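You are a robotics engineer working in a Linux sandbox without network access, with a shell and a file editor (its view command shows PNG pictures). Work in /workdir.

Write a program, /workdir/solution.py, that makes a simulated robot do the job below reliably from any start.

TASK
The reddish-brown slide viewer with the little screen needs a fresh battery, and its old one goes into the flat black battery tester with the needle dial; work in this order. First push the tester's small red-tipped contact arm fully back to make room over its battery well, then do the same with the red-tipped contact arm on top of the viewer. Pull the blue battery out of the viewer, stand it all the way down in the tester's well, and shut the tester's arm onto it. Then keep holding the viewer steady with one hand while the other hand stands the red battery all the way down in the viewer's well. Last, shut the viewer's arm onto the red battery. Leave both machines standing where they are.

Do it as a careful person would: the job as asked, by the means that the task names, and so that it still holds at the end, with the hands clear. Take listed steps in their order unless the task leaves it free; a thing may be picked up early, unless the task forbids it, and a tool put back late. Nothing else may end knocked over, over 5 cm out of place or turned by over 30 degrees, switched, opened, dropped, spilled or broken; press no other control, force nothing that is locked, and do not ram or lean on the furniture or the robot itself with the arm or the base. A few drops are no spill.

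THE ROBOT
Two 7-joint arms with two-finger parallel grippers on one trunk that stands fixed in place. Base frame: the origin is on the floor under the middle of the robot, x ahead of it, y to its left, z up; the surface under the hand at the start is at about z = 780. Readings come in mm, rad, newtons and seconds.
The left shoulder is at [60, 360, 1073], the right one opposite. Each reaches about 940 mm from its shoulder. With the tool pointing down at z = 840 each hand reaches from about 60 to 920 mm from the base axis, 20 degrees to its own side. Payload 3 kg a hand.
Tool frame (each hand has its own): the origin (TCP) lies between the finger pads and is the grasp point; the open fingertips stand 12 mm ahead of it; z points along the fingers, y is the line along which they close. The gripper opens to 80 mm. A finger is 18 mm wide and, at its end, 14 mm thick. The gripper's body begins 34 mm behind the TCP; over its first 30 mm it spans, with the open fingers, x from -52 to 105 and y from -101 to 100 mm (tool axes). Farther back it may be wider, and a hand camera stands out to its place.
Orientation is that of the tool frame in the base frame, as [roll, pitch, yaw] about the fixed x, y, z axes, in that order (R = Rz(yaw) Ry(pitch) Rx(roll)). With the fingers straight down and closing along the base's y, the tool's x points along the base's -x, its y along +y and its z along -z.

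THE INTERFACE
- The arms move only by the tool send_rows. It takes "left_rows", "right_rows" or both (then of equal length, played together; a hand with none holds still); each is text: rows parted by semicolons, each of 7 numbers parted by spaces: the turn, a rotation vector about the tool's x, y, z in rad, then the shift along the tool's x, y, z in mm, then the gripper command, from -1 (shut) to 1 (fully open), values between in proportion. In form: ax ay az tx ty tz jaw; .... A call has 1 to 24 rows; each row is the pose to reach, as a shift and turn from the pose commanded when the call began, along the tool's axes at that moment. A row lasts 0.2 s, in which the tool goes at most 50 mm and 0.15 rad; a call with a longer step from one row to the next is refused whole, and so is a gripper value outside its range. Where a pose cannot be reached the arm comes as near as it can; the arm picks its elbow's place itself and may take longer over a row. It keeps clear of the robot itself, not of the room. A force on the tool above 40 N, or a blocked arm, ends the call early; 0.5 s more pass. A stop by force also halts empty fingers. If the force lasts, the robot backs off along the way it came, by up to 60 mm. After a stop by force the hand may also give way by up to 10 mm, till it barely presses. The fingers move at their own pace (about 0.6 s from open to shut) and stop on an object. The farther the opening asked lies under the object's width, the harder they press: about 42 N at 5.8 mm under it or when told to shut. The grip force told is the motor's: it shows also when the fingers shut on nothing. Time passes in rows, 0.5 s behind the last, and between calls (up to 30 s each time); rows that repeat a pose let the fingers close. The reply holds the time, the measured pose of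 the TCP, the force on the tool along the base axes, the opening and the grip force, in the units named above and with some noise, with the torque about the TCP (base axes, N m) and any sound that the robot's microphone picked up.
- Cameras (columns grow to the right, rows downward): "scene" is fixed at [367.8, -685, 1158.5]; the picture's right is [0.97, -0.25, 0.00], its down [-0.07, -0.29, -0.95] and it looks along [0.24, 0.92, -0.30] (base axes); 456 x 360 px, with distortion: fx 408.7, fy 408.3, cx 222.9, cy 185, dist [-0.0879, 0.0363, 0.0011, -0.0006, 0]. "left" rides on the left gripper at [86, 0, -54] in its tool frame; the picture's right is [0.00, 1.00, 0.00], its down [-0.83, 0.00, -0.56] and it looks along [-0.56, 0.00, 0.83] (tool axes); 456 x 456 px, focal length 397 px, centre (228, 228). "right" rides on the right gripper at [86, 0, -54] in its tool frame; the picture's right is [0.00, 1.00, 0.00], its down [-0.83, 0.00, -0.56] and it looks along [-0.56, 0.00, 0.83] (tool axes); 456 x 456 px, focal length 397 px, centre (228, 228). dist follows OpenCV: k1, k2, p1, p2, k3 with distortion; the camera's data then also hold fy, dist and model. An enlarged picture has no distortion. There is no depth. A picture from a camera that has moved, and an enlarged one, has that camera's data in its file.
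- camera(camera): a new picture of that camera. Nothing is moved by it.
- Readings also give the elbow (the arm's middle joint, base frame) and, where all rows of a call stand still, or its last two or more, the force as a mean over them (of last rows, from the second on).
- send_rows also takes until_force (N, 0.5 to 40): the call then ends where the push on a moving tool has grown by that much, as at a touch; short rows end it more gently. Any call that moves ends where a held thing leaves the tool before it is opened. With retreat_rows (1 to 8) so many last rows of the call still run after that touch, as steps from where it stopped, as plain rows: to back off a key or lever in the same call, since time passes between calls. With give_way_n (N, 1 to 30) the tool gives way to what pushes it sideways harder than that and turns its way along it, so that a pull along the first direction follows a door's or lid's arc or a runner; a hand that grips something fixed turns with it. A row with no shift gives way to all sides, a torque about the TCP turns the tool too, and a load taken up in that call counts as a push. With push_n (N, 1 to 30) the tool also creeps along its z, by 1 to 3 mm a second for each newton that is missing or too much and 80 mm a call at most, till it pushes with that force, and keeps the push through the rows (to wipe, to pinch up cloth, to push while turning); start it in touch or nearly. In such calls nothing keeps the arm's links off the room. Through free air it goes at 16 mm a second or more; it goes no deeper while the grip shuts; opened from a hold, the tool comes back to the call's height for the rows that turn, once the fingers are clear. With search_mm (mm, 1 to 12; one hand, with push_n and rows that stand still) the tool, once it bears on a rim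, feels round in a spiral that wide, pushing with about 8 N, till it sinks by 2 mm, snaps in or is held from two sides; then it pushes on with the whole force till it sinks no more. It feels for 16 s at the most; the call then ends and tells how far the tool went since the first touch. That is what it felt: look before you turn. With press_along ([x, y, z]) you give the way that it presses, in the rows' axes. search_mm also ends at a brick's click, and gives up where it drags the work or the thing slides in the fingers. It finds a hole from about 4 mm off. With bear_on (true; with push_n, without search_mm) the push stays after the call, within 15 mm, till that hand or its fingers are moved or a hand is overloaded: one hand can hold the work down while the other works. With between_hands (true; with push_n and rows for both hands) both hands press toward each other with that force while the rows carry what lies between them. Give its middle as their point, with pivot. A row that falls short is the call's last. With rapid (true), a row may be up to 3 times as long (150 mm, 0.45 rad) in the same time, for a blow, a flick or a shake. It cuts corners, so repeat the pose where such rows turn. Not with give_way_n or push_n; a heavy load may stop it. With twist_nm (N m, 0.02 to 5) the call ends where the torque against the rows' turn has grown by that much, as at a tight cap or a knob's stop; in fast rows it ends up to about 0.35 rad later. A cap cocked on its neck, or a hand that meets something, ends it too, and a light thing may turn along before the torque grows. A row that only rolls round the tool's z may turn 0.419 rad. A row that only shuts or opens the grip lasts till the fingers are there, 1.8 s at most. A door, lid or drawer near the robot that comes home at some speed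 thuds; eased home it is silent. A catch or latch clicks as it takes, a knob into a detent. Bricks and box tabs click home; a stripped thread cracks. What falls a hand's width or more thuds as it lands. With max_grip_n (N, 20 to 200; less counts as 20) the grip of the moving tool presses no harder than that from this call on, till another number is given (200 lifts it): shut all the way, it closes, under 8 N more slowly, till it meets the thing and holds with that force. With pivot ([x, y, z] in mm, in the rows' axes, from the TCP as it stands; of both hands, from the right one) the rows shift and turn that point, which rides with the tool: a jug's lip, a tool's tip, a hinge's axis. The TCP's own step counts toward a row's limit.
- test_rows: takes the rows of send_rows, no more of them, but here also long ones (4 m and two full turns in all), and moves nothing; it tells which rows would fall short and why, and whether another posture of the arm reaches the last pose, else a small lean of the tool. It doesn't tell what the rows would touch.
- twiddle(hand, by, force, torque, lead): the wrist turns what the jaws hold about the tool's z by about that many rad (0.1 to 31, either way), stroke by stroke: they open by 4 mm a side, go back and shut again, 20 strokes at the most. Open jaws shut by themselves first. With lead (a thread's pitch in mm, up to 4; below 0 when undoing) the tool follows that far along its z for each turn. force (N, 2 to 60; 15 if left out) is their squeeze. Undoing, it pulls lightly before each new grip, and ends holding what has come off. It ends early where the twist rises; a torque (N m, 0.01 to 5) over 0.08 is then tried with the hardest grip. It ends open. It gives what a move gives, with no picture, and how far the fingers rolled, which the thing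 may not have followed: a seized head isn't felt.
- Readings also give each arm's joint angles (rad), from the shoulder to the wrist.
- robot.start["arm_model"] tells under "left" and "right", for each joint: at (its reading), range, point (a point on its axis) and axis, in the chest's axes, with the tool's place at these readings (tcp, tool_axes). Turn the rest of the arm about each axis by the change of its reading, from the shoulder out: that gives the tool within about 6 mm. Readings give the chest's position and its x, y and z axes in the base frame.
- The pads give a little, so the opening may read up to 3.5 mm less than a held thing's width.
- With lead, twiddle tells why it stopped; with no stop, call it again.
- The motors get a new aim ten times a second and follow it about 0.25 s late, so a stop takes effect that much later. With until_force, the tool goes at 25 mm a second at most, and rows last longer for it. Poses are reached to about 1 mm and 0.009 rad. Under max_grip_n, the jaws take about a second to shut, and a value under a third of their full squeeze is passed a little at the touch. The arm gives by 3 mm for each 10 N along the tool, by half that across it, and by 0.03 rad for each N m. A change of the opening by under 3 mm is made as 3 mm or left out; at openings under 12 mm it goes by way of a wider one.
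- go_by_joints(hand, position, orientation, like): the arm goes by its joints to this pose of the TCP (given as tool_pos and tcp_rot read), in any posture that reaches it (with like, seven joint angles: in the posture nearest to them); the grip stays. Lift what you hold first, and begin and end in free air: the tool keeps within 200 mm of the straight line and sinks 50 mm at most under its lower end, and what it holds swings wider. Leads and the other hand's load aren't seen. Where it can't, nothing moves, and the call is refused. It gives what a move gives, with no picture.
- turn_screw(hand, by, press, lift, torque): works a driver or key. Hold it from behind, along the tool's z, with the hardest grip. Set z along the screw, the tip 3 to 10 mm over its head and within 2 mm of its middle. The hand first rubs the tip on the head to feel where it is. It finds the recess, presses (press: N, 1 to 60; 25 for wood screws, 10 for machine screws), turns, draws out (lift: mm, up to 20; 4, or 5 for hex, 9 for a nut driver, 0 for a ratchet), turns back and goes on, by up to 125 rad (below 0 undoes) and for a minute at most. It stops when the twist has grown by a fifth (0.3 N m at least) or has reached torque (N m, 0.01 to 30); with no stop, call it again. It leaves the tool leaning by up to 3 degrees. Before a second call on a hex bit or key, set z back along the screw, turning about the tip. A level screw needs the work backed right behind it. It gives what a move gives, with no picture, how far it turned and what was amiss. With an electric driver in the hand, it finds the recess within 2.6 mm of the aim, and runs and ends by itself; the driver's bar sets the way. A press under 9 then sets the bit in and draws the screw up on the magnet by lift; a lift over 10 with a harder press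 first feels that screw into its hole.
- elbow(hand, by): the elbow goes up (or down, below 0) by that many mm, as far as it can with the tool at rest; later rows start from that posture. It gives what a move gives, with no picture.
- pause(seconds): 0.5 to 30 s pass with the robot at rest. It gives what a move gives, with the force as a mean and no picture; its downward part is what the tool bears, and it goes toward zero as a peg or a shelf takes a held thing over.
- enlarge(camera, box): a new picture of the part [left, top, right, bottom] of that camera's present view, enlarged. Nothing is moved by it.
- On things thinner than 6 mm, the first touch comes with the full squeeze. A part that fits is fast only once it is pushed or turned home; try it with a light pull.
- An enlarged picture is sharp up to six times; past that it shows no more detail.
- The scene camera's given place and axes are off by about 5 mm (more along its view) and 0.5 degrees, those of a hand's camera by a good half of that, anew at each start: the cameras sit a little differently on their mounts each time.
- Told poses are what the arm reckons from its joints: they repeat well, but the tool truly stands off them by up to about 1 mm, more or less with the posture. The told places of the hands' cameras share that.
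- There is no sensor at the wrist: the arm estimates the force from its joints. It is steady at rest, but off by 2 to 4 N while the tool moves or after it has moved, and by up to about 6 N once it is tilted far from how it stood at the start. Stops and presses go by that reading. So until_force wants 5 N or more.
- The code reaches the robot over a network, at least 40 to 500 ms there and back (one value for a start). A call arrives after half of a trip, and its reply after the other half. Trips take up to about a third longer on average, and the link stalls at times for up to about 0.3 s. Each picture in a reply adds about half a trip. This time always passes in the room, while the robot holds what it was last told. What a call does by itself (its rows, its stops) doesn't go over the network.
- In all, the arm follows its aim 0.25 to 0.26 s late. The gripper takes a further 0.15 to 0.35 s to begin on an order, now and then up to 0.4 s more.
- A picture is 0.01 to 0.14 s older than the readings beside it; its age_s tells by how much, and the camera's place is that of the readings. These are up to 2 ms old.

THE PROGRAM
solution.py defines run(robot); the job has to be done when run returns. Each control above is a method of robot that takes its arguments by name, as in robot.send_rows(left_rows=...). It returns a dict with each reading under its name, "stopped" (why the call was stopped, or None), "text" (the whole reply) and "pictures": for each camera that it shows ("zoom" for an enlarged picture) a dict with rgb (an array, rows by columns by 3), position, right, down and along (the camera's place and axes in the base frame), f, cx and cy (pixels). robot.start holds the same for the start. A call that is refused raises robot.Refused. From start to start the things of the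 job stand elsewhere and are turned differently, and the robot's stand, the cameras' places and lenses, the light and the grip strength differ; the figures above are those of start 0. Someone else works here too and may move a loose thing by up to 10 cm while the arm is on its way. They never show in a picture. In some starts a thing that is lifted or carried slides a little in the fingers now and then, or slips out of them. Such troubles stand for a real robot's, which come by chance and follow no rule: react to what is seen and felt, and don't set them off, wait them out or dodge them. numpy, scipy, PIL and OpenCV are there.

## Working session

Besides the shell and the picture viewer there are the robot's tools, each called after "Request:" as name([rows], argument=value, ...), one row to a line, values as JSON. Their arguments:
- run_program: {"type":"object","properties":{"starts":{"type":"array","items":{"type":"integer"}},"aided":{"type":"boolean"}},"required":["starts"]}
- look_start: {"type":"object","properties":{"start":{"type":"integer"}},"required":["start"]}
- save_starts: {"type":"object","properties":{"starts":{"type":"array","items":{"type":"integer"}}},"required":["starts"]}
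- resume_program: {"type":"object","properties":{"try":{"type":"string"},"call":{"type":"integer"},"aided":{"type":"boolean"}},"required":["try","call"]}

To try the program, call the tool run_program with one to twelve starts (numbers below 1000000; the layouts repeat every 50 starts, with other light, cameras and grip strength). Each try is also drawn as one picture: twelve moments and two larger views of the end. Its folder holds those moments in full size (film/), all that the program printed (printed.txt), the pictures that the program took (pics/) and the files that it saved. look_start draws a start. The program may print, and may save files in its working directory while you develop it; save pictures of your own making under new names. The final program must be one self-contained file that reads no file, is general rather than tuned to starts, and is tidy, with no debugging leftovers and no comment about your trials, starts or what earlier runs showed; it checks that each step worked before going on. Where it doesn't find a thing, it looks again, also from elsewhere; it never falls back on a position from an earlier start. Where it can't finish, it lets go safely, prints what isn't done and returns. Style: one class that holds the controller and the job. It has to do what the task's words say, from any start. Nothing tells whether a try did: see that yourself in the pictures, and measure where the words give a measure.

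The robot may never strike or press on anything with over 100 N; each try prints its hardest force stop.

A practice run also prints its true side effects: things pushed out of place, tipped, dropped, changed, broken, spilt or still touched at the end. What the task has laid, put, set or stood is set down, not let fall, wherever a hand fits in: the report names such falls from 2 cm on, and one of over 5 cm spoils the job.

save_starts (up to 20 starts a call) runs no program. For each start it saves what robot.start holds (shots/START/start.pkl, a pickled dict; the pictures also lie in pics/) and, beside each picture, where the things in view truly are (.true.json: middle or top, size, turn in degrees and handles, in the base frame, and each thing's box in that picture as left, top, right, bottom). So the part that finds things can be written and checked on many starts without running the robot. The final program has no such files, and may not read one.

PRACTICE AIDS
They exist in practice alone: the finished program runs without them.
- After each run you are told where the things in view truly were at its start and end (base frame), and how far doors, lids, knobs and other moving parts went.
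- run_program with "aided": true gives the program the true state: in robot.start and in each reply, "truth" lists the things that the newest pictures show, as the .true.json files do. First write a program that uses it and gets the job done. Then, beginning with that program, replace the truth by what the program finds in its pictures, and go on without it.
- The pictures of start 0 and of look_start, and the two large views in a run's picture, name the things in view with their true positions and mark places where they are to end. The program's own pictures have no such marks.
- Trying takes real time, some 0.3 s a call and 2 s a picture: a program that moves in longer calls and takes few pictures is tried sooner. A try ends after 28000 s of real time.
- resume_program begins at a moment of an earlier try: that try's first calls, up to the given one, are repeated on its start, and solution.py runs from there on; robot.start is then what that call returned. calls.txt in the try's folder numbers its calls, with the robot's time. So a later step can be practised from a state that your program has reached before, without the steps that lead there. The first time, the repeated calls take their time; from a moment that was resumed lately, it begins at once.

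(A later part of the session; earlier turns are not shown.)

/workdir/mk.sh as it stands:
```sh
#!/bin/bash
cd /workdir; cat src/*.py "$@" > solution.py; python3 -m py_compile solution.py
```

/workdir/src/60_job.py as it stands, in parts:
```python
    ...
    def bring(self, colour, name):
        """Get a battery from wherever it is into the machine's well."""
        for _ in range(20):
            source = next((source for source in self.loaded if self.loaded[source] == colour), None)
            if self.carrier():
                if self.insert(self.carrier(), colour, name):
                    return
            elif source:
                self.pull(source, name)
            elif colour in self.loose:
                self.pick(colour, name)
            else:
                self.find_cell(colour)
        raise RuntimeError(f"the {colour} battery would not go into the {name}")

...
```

```bash
cd /workdir && ./mk.sh && for d in runs/036_start*; do echo "${d##*start} toppled $(grep -c TOPPLED $d/log.txt) picks $(grep -c '> pick' $d/log.txt) setdown $(grep -c '> set_down' $d/log.txt) lowers $(grep -c '> lower' $d/log.txt) lost $(grep -c LOST $d/log.txt) | $(grep 'sight_in_well' $d/log.txt | grep -v '0\.[0-3][0-9] \[' | sed 's/.*#[0-9]* //;s/-> fit.*ERR/ERR/;s/tilt.*//' | tr '\n' ';')"; done; grep -E "TOPPLED|> pick|set_down|lower|grasp|LOST|STOP|< find_cell|seek_cell.*0\.[6-9][0-9] \[|sight_load|NOROUTE|pair_up.*None" runs/036_start363/log.txt | grep -v "SHORT\|> lower" | cut -c1-150 | sed 's/  */ /g' | head -90
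```

```text
352 toppled 2 picks 5 setdown 1 lowers 2 lost 1 | blue tester ERR -1.3 1.2 0.2 ;red viewer ERR 0.1 0.2 -0.1 ;
355 toppled 2 picks 3 setdown 0 lowers 2 lost 0 | blue tester ERR -0.2 0.7 0.1 ;red viewer ERR -1.3 -0.1 -0.0 ;
362 toppled 2 picks 3 setdown 0 lowers 2 lost 0 | blue viewer ERR 18.7 -95.4 56.8 ;blue tester ERR 1.9 0.7 0.1 ;red viewer ERR -1.0 1.1 0.5 ;
363 toppled 2 picks 12 setdown 6 lowers 3 lost 2 | blue tester ERR 0.7 0.2 0.1 ;red viewer ERR -2.0 -0.9 0.2 ;
364 toppled 2 picks 5 setdown 2 lowers 2 lost 1 | blue tester ERR 0.2 0.3 0.2 ;red viewer ERR 0.6 -0.4 0.0 ;
365 toppled 2 picks 3 setdown 0 lowers 2 lost 0 | blue tester ERR 2.4 1.1 1.3 ;red viewer ERR -0.6 2.3 0.6 ;
366 toppled 2 picks 4 setdown 1 lowers 2 lost 0 | blue viewer ERR -122.4 -170.6 56.6 ;blue tester ERR -0.7 -0.1 0.3 ;red viewer ERR -1.3 -0.4 0.3 ;
367 toppled 2 picks 3 setdown 0 lowers 2 lost 0 | blue tester ERR 2.6 0.6 -0.2 ;red viewer ERR -1.3 1.4 -0.3 ;
 23 59 10 = seek_cell #7 red -> fit(52 0.83 [440.4 59.4 805.1 0.000 0.000]) ERR 1.4 -2.6 0.1 tilt 0.0 TRUE 0
 70 131 35 STOP hold stopped in row 10 (left hand): the force on the tool changed by as much as was asked; the commanded pose now l short [-0.0
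 96 189 50 STOP hold stopped in row 10 (right hand): the force on the tool changed by as much as was asked; the commanded pose now short [-0.5
 126 258 66 STOP hold stopped in row 10 (left hand): the force on the tool changed by as much as was asked; the commanded pose now l short [-0.2
 140 292 74 = grasp right [477.8 -59.1 849.8 0.000 0.000] 955.46 -> None w 24.5
 157 323 82 TOPPLED blue [656.7 -74.4 825.3]
 157 333 84 = seek_cell #24 blue -> fit(45 0.87 [660.0 -78.2 793.4 5.786 1.571]) ERR 0.0 0.8 0.4 tilt 90.0 TRUE 90
 157 333 84 > pick blue tester
 172 358 91 = grasp right [660.5 -78.6 792.7 5.776 1.571] 882.39 -> None w 24.8
 172 358 91 > set_down right blue
 177 371 93 = sight_load #27 blue -> fit(26 0.65 [543.7 -204.6 889.1 -0.063 0.352]) ERR -9.3 1.4 2.1 tilt 20.2 TRUE 2
 183 384 94 STOP set_down stopped in row 21 (right hand): the force on the tool changed by as much as was asked; the commanded pose now short [
 191 399 100 > pick blue tester
 202 427 108 = seek_cell #33 blue -> fit(68 0.87 [532.0 -139.9 805.9 0.000 0.000]) ERR 1.0 0.1 0.9 tilt 0.0 TRUE 0
 202 427 108 > pick blue tester
 224 464 117 = grasp right [530.7 -138.3 805.8 0.000 0.000] 911.37 -> None w 24.8
 232 483 121 = sight_load #37 blue -> fit(60 0.44 [585.8 190.9 903.7 2.993 0.002]) ERR 0.8 -0.1 -0.3 tilt 0.1 TRUE 0
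 236 492 123 = sight_load #38 blue -> fit(53 0.54 [588.1 190.1 850.6 2.991 0.002]) ERR 1.1 0.1 0.6 tilt 0.1 TRUE 0
 240 499 124 STOP lower stopped in row 13 (right hand): the force on the tool changed by as much as was asked; the commanded pose now short [-0.
 243 505 126 < lower right blue tester -> True 
 256 529 133 STOP hold stopped in row 10 (left hand): the force on the tool changed by as much as was asked; the commanded pose now l short [-0.0
 277 588 145 > pick red viewer
 292 615 155 = grasp right [439.0 61.6 805.1 0.000 0.000] 910.60 -> None w 24.5
 305 644 161 TOPPLED red [516.1 -140.4 826.2]
 305 655 163 = seek_cell #48 red -> fit(42 0.89 [509.9 -146.1 792.0 4.730 1.571]) ERR -0.1 1.9 -1.0 tilt 90.0 TRUE 90
 305 655 163 > pick red viewer
 326 690 171 = grasp right [510.5 -145.8 792.1 4.740 1.571] 881.04 -> None w 24.8
 326 690 171 = pair_up viewer _ -> (None, None) 
 326 690 171 = pair_up viewer _ -> (None, None) 
 348 745 179 STOP hold stopped in row 10 (left hand): the force on the tool changed by as much as was asked; the commanded pose now l short [0.12
 349 750 181 = sight_load #52 red -> fit(55 0.75 [477.7 -61.1 936.1 -1.633 -0.087]) ERR -0.3 -1.1 0.1 tilt -5.0 TRUE 5
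 349 750 181 < lower right red viewer -> False 
 349 751 181 = pair_up viewer _ -> (None, None) 
 352 755 182 > set_down right red
 362 782 188 = sight_load #53 red -> fit(55 0.73 [610.5 -173.8 890.0 -2.971 0.001]) ERR -0.5 0.2 0.0 tilt 0.0 TRUE 0
 368 796 189 STOP set_down stopped in row 23 (right hand): the force on the tool changed by as much as was asked; the commanded pose now short [
 384 828 197 STOP hold stopped in row 9 (left hand): the force on the tool changed by as much as was asked; the commanded pose now li short [-0.
 398 862 206 > pick red viewer
 422 904 220 STOP rise stopped in row 7 (right hand): the held thing left the tool; the commanded pose is now the measured one short [0.159 0.474
 422 904 220 LOST right
 423 906 221 = grasp right [610.7 -173.8 804.5 1.693 0.000] 910.50 -> None w 0.0
 423 915 223 = seek_cell #62 red -> fit(81 0.64 [574.5 -120.6 791.9 2.168 1.571]) ERR -0.5 1.4 -1.1 tilt 90.0 TRUE 90
 423 915 223 > pick red viewer
 442 943 231 = grasp right [574.4 -120.6 792.5 2.175 1.571] 880.93 -> None w 24.5
 442 943 231 = pair_up viewer _ -> (None, None) 
 442 943 231 = pair_up viewer _ -> (None, None) 
 442 943 231 = pair_up viewer _ -> (None, None) 
 442 943 231 = pair_up viewer _ -> (None, None) 
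 442 943 231 > set_down right red
 449 959 233 STOP set_down stopped in row 23 (right hand): the force on the tool changed by as much as was asked; the commanded pose now short [
 454 969 238 > pick red viewer
 473 1003 247 = grasp right [557.6 -192.1 792.1 3.006 1.571] 882.00 -> None w 24.8
 473 1003 247 = pair_up viewer _ -> (None, None) 
 473 1003 247 = pair_up viewer _ -> (None, None) 
 473 1003 247 = pair_up viewer _ -> (None, None) 
 473 1003 247 = pair_up viewer _ -> (None, None) 
 473 1003 247 > set_down right red
 478 1015 250 = sight_load #69 red -> fit(61 0.38 [560.2 -191.8 888.4 -1.005 -0.001]) ERR -0.8 2.2 1.4 tilt -0.0 TRUE 2
 483 1028 251 STOP set_down stopped in row 21 (right hand): the force on the tool changed by as much as was asked; the commanded pose now short [
 495 1050 258 STOP hold stopped in row 10 (left hand): the force on the tool changed by as much as was asked; the commanded pose now l short [-0.
 509 1089 265 STOP swing stopped in row 1 (right hand): the force on the tool changed by as much as was asked; the commanded pose now l short [0.3
 511 1095 267 > pick red viewer
 535 1138 280 = grasp right [560.2 -194.0 804.6 -1.403 0.000] 910.50 -> None w 24.8
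 538 1146 282 STOP _h2 stopped (right hand): the held thing left the tool; the commanded pose is now the measured one short [-43.3 57.9 20.6] F [-0
 538 1146 282 LOST right
 539 1159 285 = seek_cell #78 red -> fit(46 0.64 [603.2 -106.1 792.6 2.841 1.571]) ERR -1.8 -0.1 -0.4 tilt 90.0 TRUE 90
 539 1159 285 > pick red viewer
 563 1195 295 = grasp left [602.8 -107.3 791.9 2.833 1.571] 881.64 -> None w 24.8
 563 1195 295 = pair_up viewer _ -> (None, None) 
 563 1195 295 = pair_up viewer _ -> (None, None) 
 563 1195 295 = pair_up viewer _ -> (None, None) 
 563 1195 295 = pair_up viewer _ -> (None, None) 
 563 1195 295 > set_down left red
 570 1212 297 STOP set_down stopped in row 23 (left hand): the force on the tool changed by as much as was asked; the commanded pose now l short [
 580 1228 302 > pick red viewer
 594 1255 310 = grasp right [532.5 -221.3 792.5 -3.041 1.571] 882.00 -> None w 24.5
 594 1255 310 = pair_up viewer _ -> (None, None) 
 594 1255 310 = pair_up viewer _ -> (None, None) 
 594 1255 310 = pair_up viewer _ -> (None, None) 
 594 1255 310 = pair_up viewer _ -> (None, None) 
 594 1255 310 > set_down right red
 603 1278 314 = sight_load #85 red -> fit(58 0.38 [489.8 -221.8 892.1 0.440 -0.002]) ERR -2.2 0.2 2.1 tilt -0.1 TRUE 1
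 609 1292 315 STOP set_down stopped in row 23 (right hand): the force on the tool changed by as much as was asked; the commanded pose now short [
 619 1310 321 > pick red viewer
 642 1351 333 = grasp left [490.6 -223.4 805.0 -2.479 0.000] 910.50 -> None w 24.8
 661 1396 341 STOP hold stopped in row 10 (right hand): the force on the tool changed by as much as was asked; the commanded pose now short [-0.8
 663 1405 344 = sight_load #92 red -> fit(59 0.85 [477.1 -63.7 934.6 2.348 0.003]) ERR -1.9 -0.7 -0.4 tilt 0.2 TRUE 0
 667 1418 346 = sight_load #93 red -> fit(49 0.54 [477.1 -64.8 884.8 2.348 0.003]) ERR -1.9 -0.8 -1.2 tilt 0.2 TRUE 0
 671 1432 347 STOP lower stopped in row 14 (left hand): the force on the tool changed by as much as was asked; the commanded pose now l short [0.7
 675 1440 349 < lower left red viewer -> True 
```

```bash
cd /workdir && for s in 362 366; do grep -E "sight_in_well|> pull|grasp" runs/036_start$s/log.txt | cut -c1-130 | sed 's/  */ /g'; echo; done; cat runs/0[23]*/log.txt | grep sight_in_well | grep ERR | python3 -c "
import sys,re,numpy as np
R=[]
for l in sys.stdin:
    m=re.search(r'#\d+ (\w+) (\w+) -> fit\((\d+) ([\d.]+) .*ERR (\S+) (\S+) (\S+)',l)
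    if m: R.append((m[1],m[2],int(m[3]),float(m[4]),np.linalg.norm([float(m[5]),float(m[6]),float(m[7])])))
for real in (1,0):
  for c in ('blue','red'):
    S=sorted((r[3],r[2]) for r in R if (r[4]<8)==real and r[0]==c)
    print('real' if real else 'empty',c,len(S),S[:8] if real else S[-8:])
"; sed -n '/def in_well/,/^$/p' src/50_look.py
```

```text
 99 198 49 > pull viewer tester
 112 231 57 = grasp right [676.4 -158.4 850.1 0.000 0.000] 955.63 -> None w 24.4
 130 269 67 = sight_in_well #18 blue tester -> fit(17 0.19 [587.0 242.4 820.1 0.000 0.000]) ERR -97.0 116.4 15.1 tilt 0.0 TRU
 130 269 67 = sight_in_well #18 blue viewer -> fit(0 0.00 [674.4 -156.4 850.1 0.000 0.000]) ERR 19.4 -94.4 57.1 tilt 0.0 TRUE
 130 272 68 = sight_in_well #19 blue tester -> fit(0 0.00 [585.9 243.3 820.1 0.000 0.000]) ERR -98.1 117.3 15.1 tilt 0.0 TRUE
 130 272 68 = sight_in_well #19 blue viewer -> fit(5 0.55 [673.7 -157.4 849.8 0.000 0.000]) ERR 18.7 -95.4 56.8 tilt 0.0 TRUE
 137 285 70 = sight_in_well #20 blue tester -> fit(42 0.08 [586.9 240.8 820.1 0.000 0.000]) ERR -97.1 114.8 15.1 tilt 0.0 TRU
 137 285 70 = sight_in_well #20 blue viewer -> fit(0 0.00 [675.4 -157.4 850.1 0.000 0.000]) ERR 20.4 -95.4 57.1 tilt 0.0 TRUE
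 142 296 72 = sight_in_well #21 blue tester -> fit(0 0.00 [583.9 243.3 820.1 0.000 0.000]) ERR -100.1 117.3 15.1 tilt 0.0 TRU
 142 296 72 = sight_in_well #21 blue viewer -> fit(29 0.14 [678.8 -156.5 850.2 0.000 0.000]) ERR 23.8 -94.5 57.2 tilt 0.0 TRU
 151 311 74 = sight_in_well #22 blue tester -> fit(0 0.00 [584.9 241.3 820.1 0.000 0.000]) ERR -99.1 115.3 15.1 tilt 0.0 TRUE
 151 311 74 = sight_in_well #22 blue viewer -> fit(32 0.23 [674.1 -159.9 850.1 0.000 0.000]) ERR 19.1 -97.9 57.1 tilt 0.0 TRU
 167 342 81 = grasp right [656.1 -62.5 793.1 2.708 1.571] 881.90 -> None w 24.8
 187 390 90 = sight_in_well #27 blue tester -> fit(40 0.59 [588.9 242.7 820.1 0.000 0.000]) ERR 1.9 0.7 0.1 tilt 0.0 TRUE 0
 240 504 118 = grasp right [685.4 125.5 805.7 0.000 0.000] 911.44 -> None w 24.4
 249 526 123 = sight_in_well #35 red viewer -> fit(0 0.00 [678.4 -156.4 850.1 0.000 0.000]) ERR 162.4 38.6 57.1 tilt 0.0 TRUE 
 249 533 124 = sight_in_well #36 red viewer -> fit(0 0.00 [678.4 -160.4 850.1 0.000 0.000]) ERR 162.4 34.6 57.1 tilt 0.0 TRUE 
 268 565 131 = grasp right [516.5 -193.6 793.0 3.942 1.571] 881.66 -> None w 24.8
 303 668 147 = sight_in_well #42 red viewer -> fit(38 0.81 [676.0 -157.9 850.5 0.000 0.000]) ERR -1.0 1.1 0.5 tilt 0.0 TRUE 0

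 93 193 47 > pull viewer tester
 116 244 61 = grasp left [501.5 -174.2 849.7 0.000 0.000] 955.29 -> None w 24.6
 128 270 68 = sight_in_well #19 blue tester -> fit(0 0.00 [583.3 144.5 819.9 0.000 0.000]) ERR -43.7 147.5 26.9 tilt 0.0 TRUE
 128 270 68 = sight_in_well #19 blue viewer -> fit(0 0.00 [500.5 -174.2 849.7 0.000 0.000]) ERR -126.5 -171.2 56.7 tilt 0.0 T
 128 276 69 = sight_in_well #20 blue tester -> fit(0 0.00 [585.3 141.5 819.9 0.000 0.000]) ERR -41.7 144.5 26.9 tilt 0.0 TRUE
 128 276 69 = sight_in_well #20 blue viewer -> fit(34 0.09 [500.6 -172.0 849.7 0.000 0.000]) ERR -126.4 -169.0 56.7 tilt 0.0 
 135 285 71 = sight_in_well #21 blue tester -> fit(42 0.04 [584.6 141.6 819.9 0.000 0.000]) ERR -42.4 144.6 26.9 tilt 0.0 TRU
 135 285 71 = sight_in_well #21 blue viewer -> fit(6 0.00 [499.5 -176.2 849.7 0.000 0.000]) ERR -127.5 -173.2 56.7 tilt 0.0 T
 140 295 73 = sight_in_well #22 blue tester -> fit(0 0.00 [582.3 141.5 819.9 0.000 0.000]) ERR -44.7 144.5 26.9 tilt 0.0 TRUE
 140 295 73 = sight_in_well #22 blue viewer -> fit(38 0.08 [505.1 -175.8 849.5 0.000 0.000]) ERR -121.9 -172.8 56.5 tilt 0.0 
 148 312 76 = sight_in_well #23 blue tester -> fit(0 0.00 [583.3 143.5 819.9 0.000 0.000]) ERR -43.7 146.5 26.9 tilt 0.0 TRUE
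 148 312 76 = sight_in_well #23 blue viewer -> fit(23 0.46 [504.6 -173.6 849.6 0.000 0.000]) ERR -122.4 -170.6 56.6 tilt 0.0 
 148 312 76 > pull viewer tester
 170 362 88 = grasp left [501.1 -174.1 849.6 0.000 0.000] 955.16 -> None w 0.0
 172 367 90 = sight_in_well #26 blue tester -> fit(0 0.00 [581.3 145.5 819.9 0.000 0.000]) ERR -45.7 148.5 26.9 tilt 0.0 TRUE
 172 367 90 = sight_in_well #26 blue viewer -> fit(24 0.30 [501.0 -174.2 849.7 0.000 0.000]) ERR -126.0 -171.2 56.7 tilt 0.0 
 172 375 91 = sight_in_well #27 blue tester -> fit(0 0.00 [581.3 145.5 819.9 0.000 0.000]) ERR -45.7 148.5 26.9 tilt 0.0 TRUE
 172 375 91 = sight_in_well #27 blue viewer -> fit(34 0.00 [499.1 -172.1 849.6 0.000 0.000]) ERR -127.9 -169.1 56.6 tilt 0.0 
 182 390 94 = sight_in_well #28 blue tester -> fit(23 0.02 [582.3 143.3 819.9 0.000 0.000]) ERR -44.7 146.3 26.9 tilt 0.0 TRU
 182 390 94 = sight_in_well #28 blue viewer -> fit(0 0.00 [502.1 -176.1 849.6 0.000 0.000]) ERR -124.9 -173.1 56.6 tilt 0.0 T
 188 402 96 = sight_in_well #29 blue tester -> fit(0 0.00 [581.3 145.5 819.9 0.000 0.000]) ERR -45.7 148.5 26.9 tilt 0.0 TRUE
 188 402 96 = sight_in_well #29 blue viewer -> fit(38 0.19 [503.9 -172.4 849.4 0.000 0.000]) ERR -123.1 -169.4 56.4 tilt 0.0 
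 192 413 98 = sight_in_well #30 blue tester -> fit(0 0.00 [585.3 144.5 819.9 0.000 0.000]) ERR -41.7 147.5 26.9 tilt 0.0 TRUE
 192 413 98 = sight_in_well #30 blue viewer -> fit(24 0.37 [504.2 -173.8 849.5 0.000 0.000]) ERR -122.8 -170.8 56.5 tilt 0.0 
 211 448 106 = grasp left [627.1 -3.421 792.1 2.516 1.571] 881.62 -> None w 24.6
 253 536 129 = grasp right [468.9 7.4 804.4 -0.764 0.000] 910.50 -> None w 24.6
 272 582 138 = sight_in_well #41 blue tester -> fit(34 0.55 [584.3 143.9 820.3 0.000 0.000]) ERR -0.7 -0.1 0.3 tilt 0.0 TRUE 0
 329 704 167 = grasp left [709.7 -53.7 804.3 0.000 0.000] 910.33 -> None w 24.6
 341 731 172 = sight_in_well #49 red viewer -> fit(37 0.13 [502.1 -176.5 849.9 0.000 0.000]) ERR -17.9 -92.5 56.9 tilt 0.0 TRU
 362 772 181 = grasp right [519.1 -84.8 791.7 0.808 1.571] 880.36 -> None w 24.6
 412 913 202 = sight_in_well #55 red viewer -> fit(38 0.82 [498.7 -174.4 850.3 0.000 0.000]) ERR -1.3 -0.4 0.3 tilt 0.0 TRUE 0

real blue 60 [(0.0, 0), (0.47, 35), (0.49, 33), (0.49, 36), (0.5, 24), (0.51, 34), (0.52, 33), (0.52, 36)]
real red 58 [(0.38, 26), (0.59, 22), (0.59, 38), (0.6, 30), (0.62, 25), (0.62, 26), (0.63, 27), (0.64, 25)]
empty blue 83 [(0.23, 36), (0.26, 39), (0.3, 20), (0.3, 24), (0.33, 32), (0.37, 24), (0.46, 23), (0.55, 5)]
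empty red 60 [(0.23, 33), (0.24, 27), (0.25, 26), (0.25, 27), (0.26, 31), (0.34, 22), (0.34, 29), (0.38, 26)]
    def in_well(self, view, colour, name):
        return trusted(self.sight_in_well(view, colour, name), 12, 0.45)
```

```bash
cd /workdir && grep -n "range(20)" src/*.py && sed -i 's/for _ in range(20):/for _ in range(30):/' src/60_job.py && ./mk.sh && rm -rf src_v8 && cp -r src src_v8 && cp solution.py dev/solution_037.py && diff dev/solution_032.py solution.py; awk 'length>120' solution.py | wc -l; grep -c "truth\|pickle" solution.py
```

```text
src/60_job.py:166:        for _ in range(20):
773c773
<                 clear &= bounds.max(0).min(1) < np.maximum(bounds.min(0).max(1), 0.01)
---
>                 clear &= np.minimum(bounds.max(0).min(1), 1) < np.maximum(bounds.min(0).max(1), 0.01)
1201c1201
<         for above in (32, 0, None):
---
>         for above in (32, 0) if lies(pose) else (32, 0, 0):
1206,1208c1206,1207
<             self.loose[colour] = fit["pose"]
<             place = way["path"][-1] + fit["pose"][:3] - pose[:3]
<             if np.linalg.norm(fit["pose"][:3] - pose[:3]) > 12 or np.abs(fit["pose"] - pose)[3:].max() > 0.15:
---
>             self.loose[colour], moved = fit["pose"], fit["pose"] - pose
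>             if np.linalg.norm(moved[:3]) > 12 or np.abs(moved[3:]).max() > 0.15:
1210,1213c1209
<             if above is None:
<                 if np.linalg.norm(place - self.tool(hand)[0]) < 5:
<                     return self.grasp(hand, self.loose.pop(colour), height)
<             elif not self.follow(hand, [place + above * UP], step=5, until_force=10):
---
>             if not self.follow(hand, [way["path"][-1] + moved[:3] + above * UP], step=5, until_force=10):
1214a1211,1212
>         else:
>             return self.grasp(hand, self.loose.pop(colour), height)
1279c1277
<         for _ in range(20):
---
>         for _ in range(30):
0
0
```

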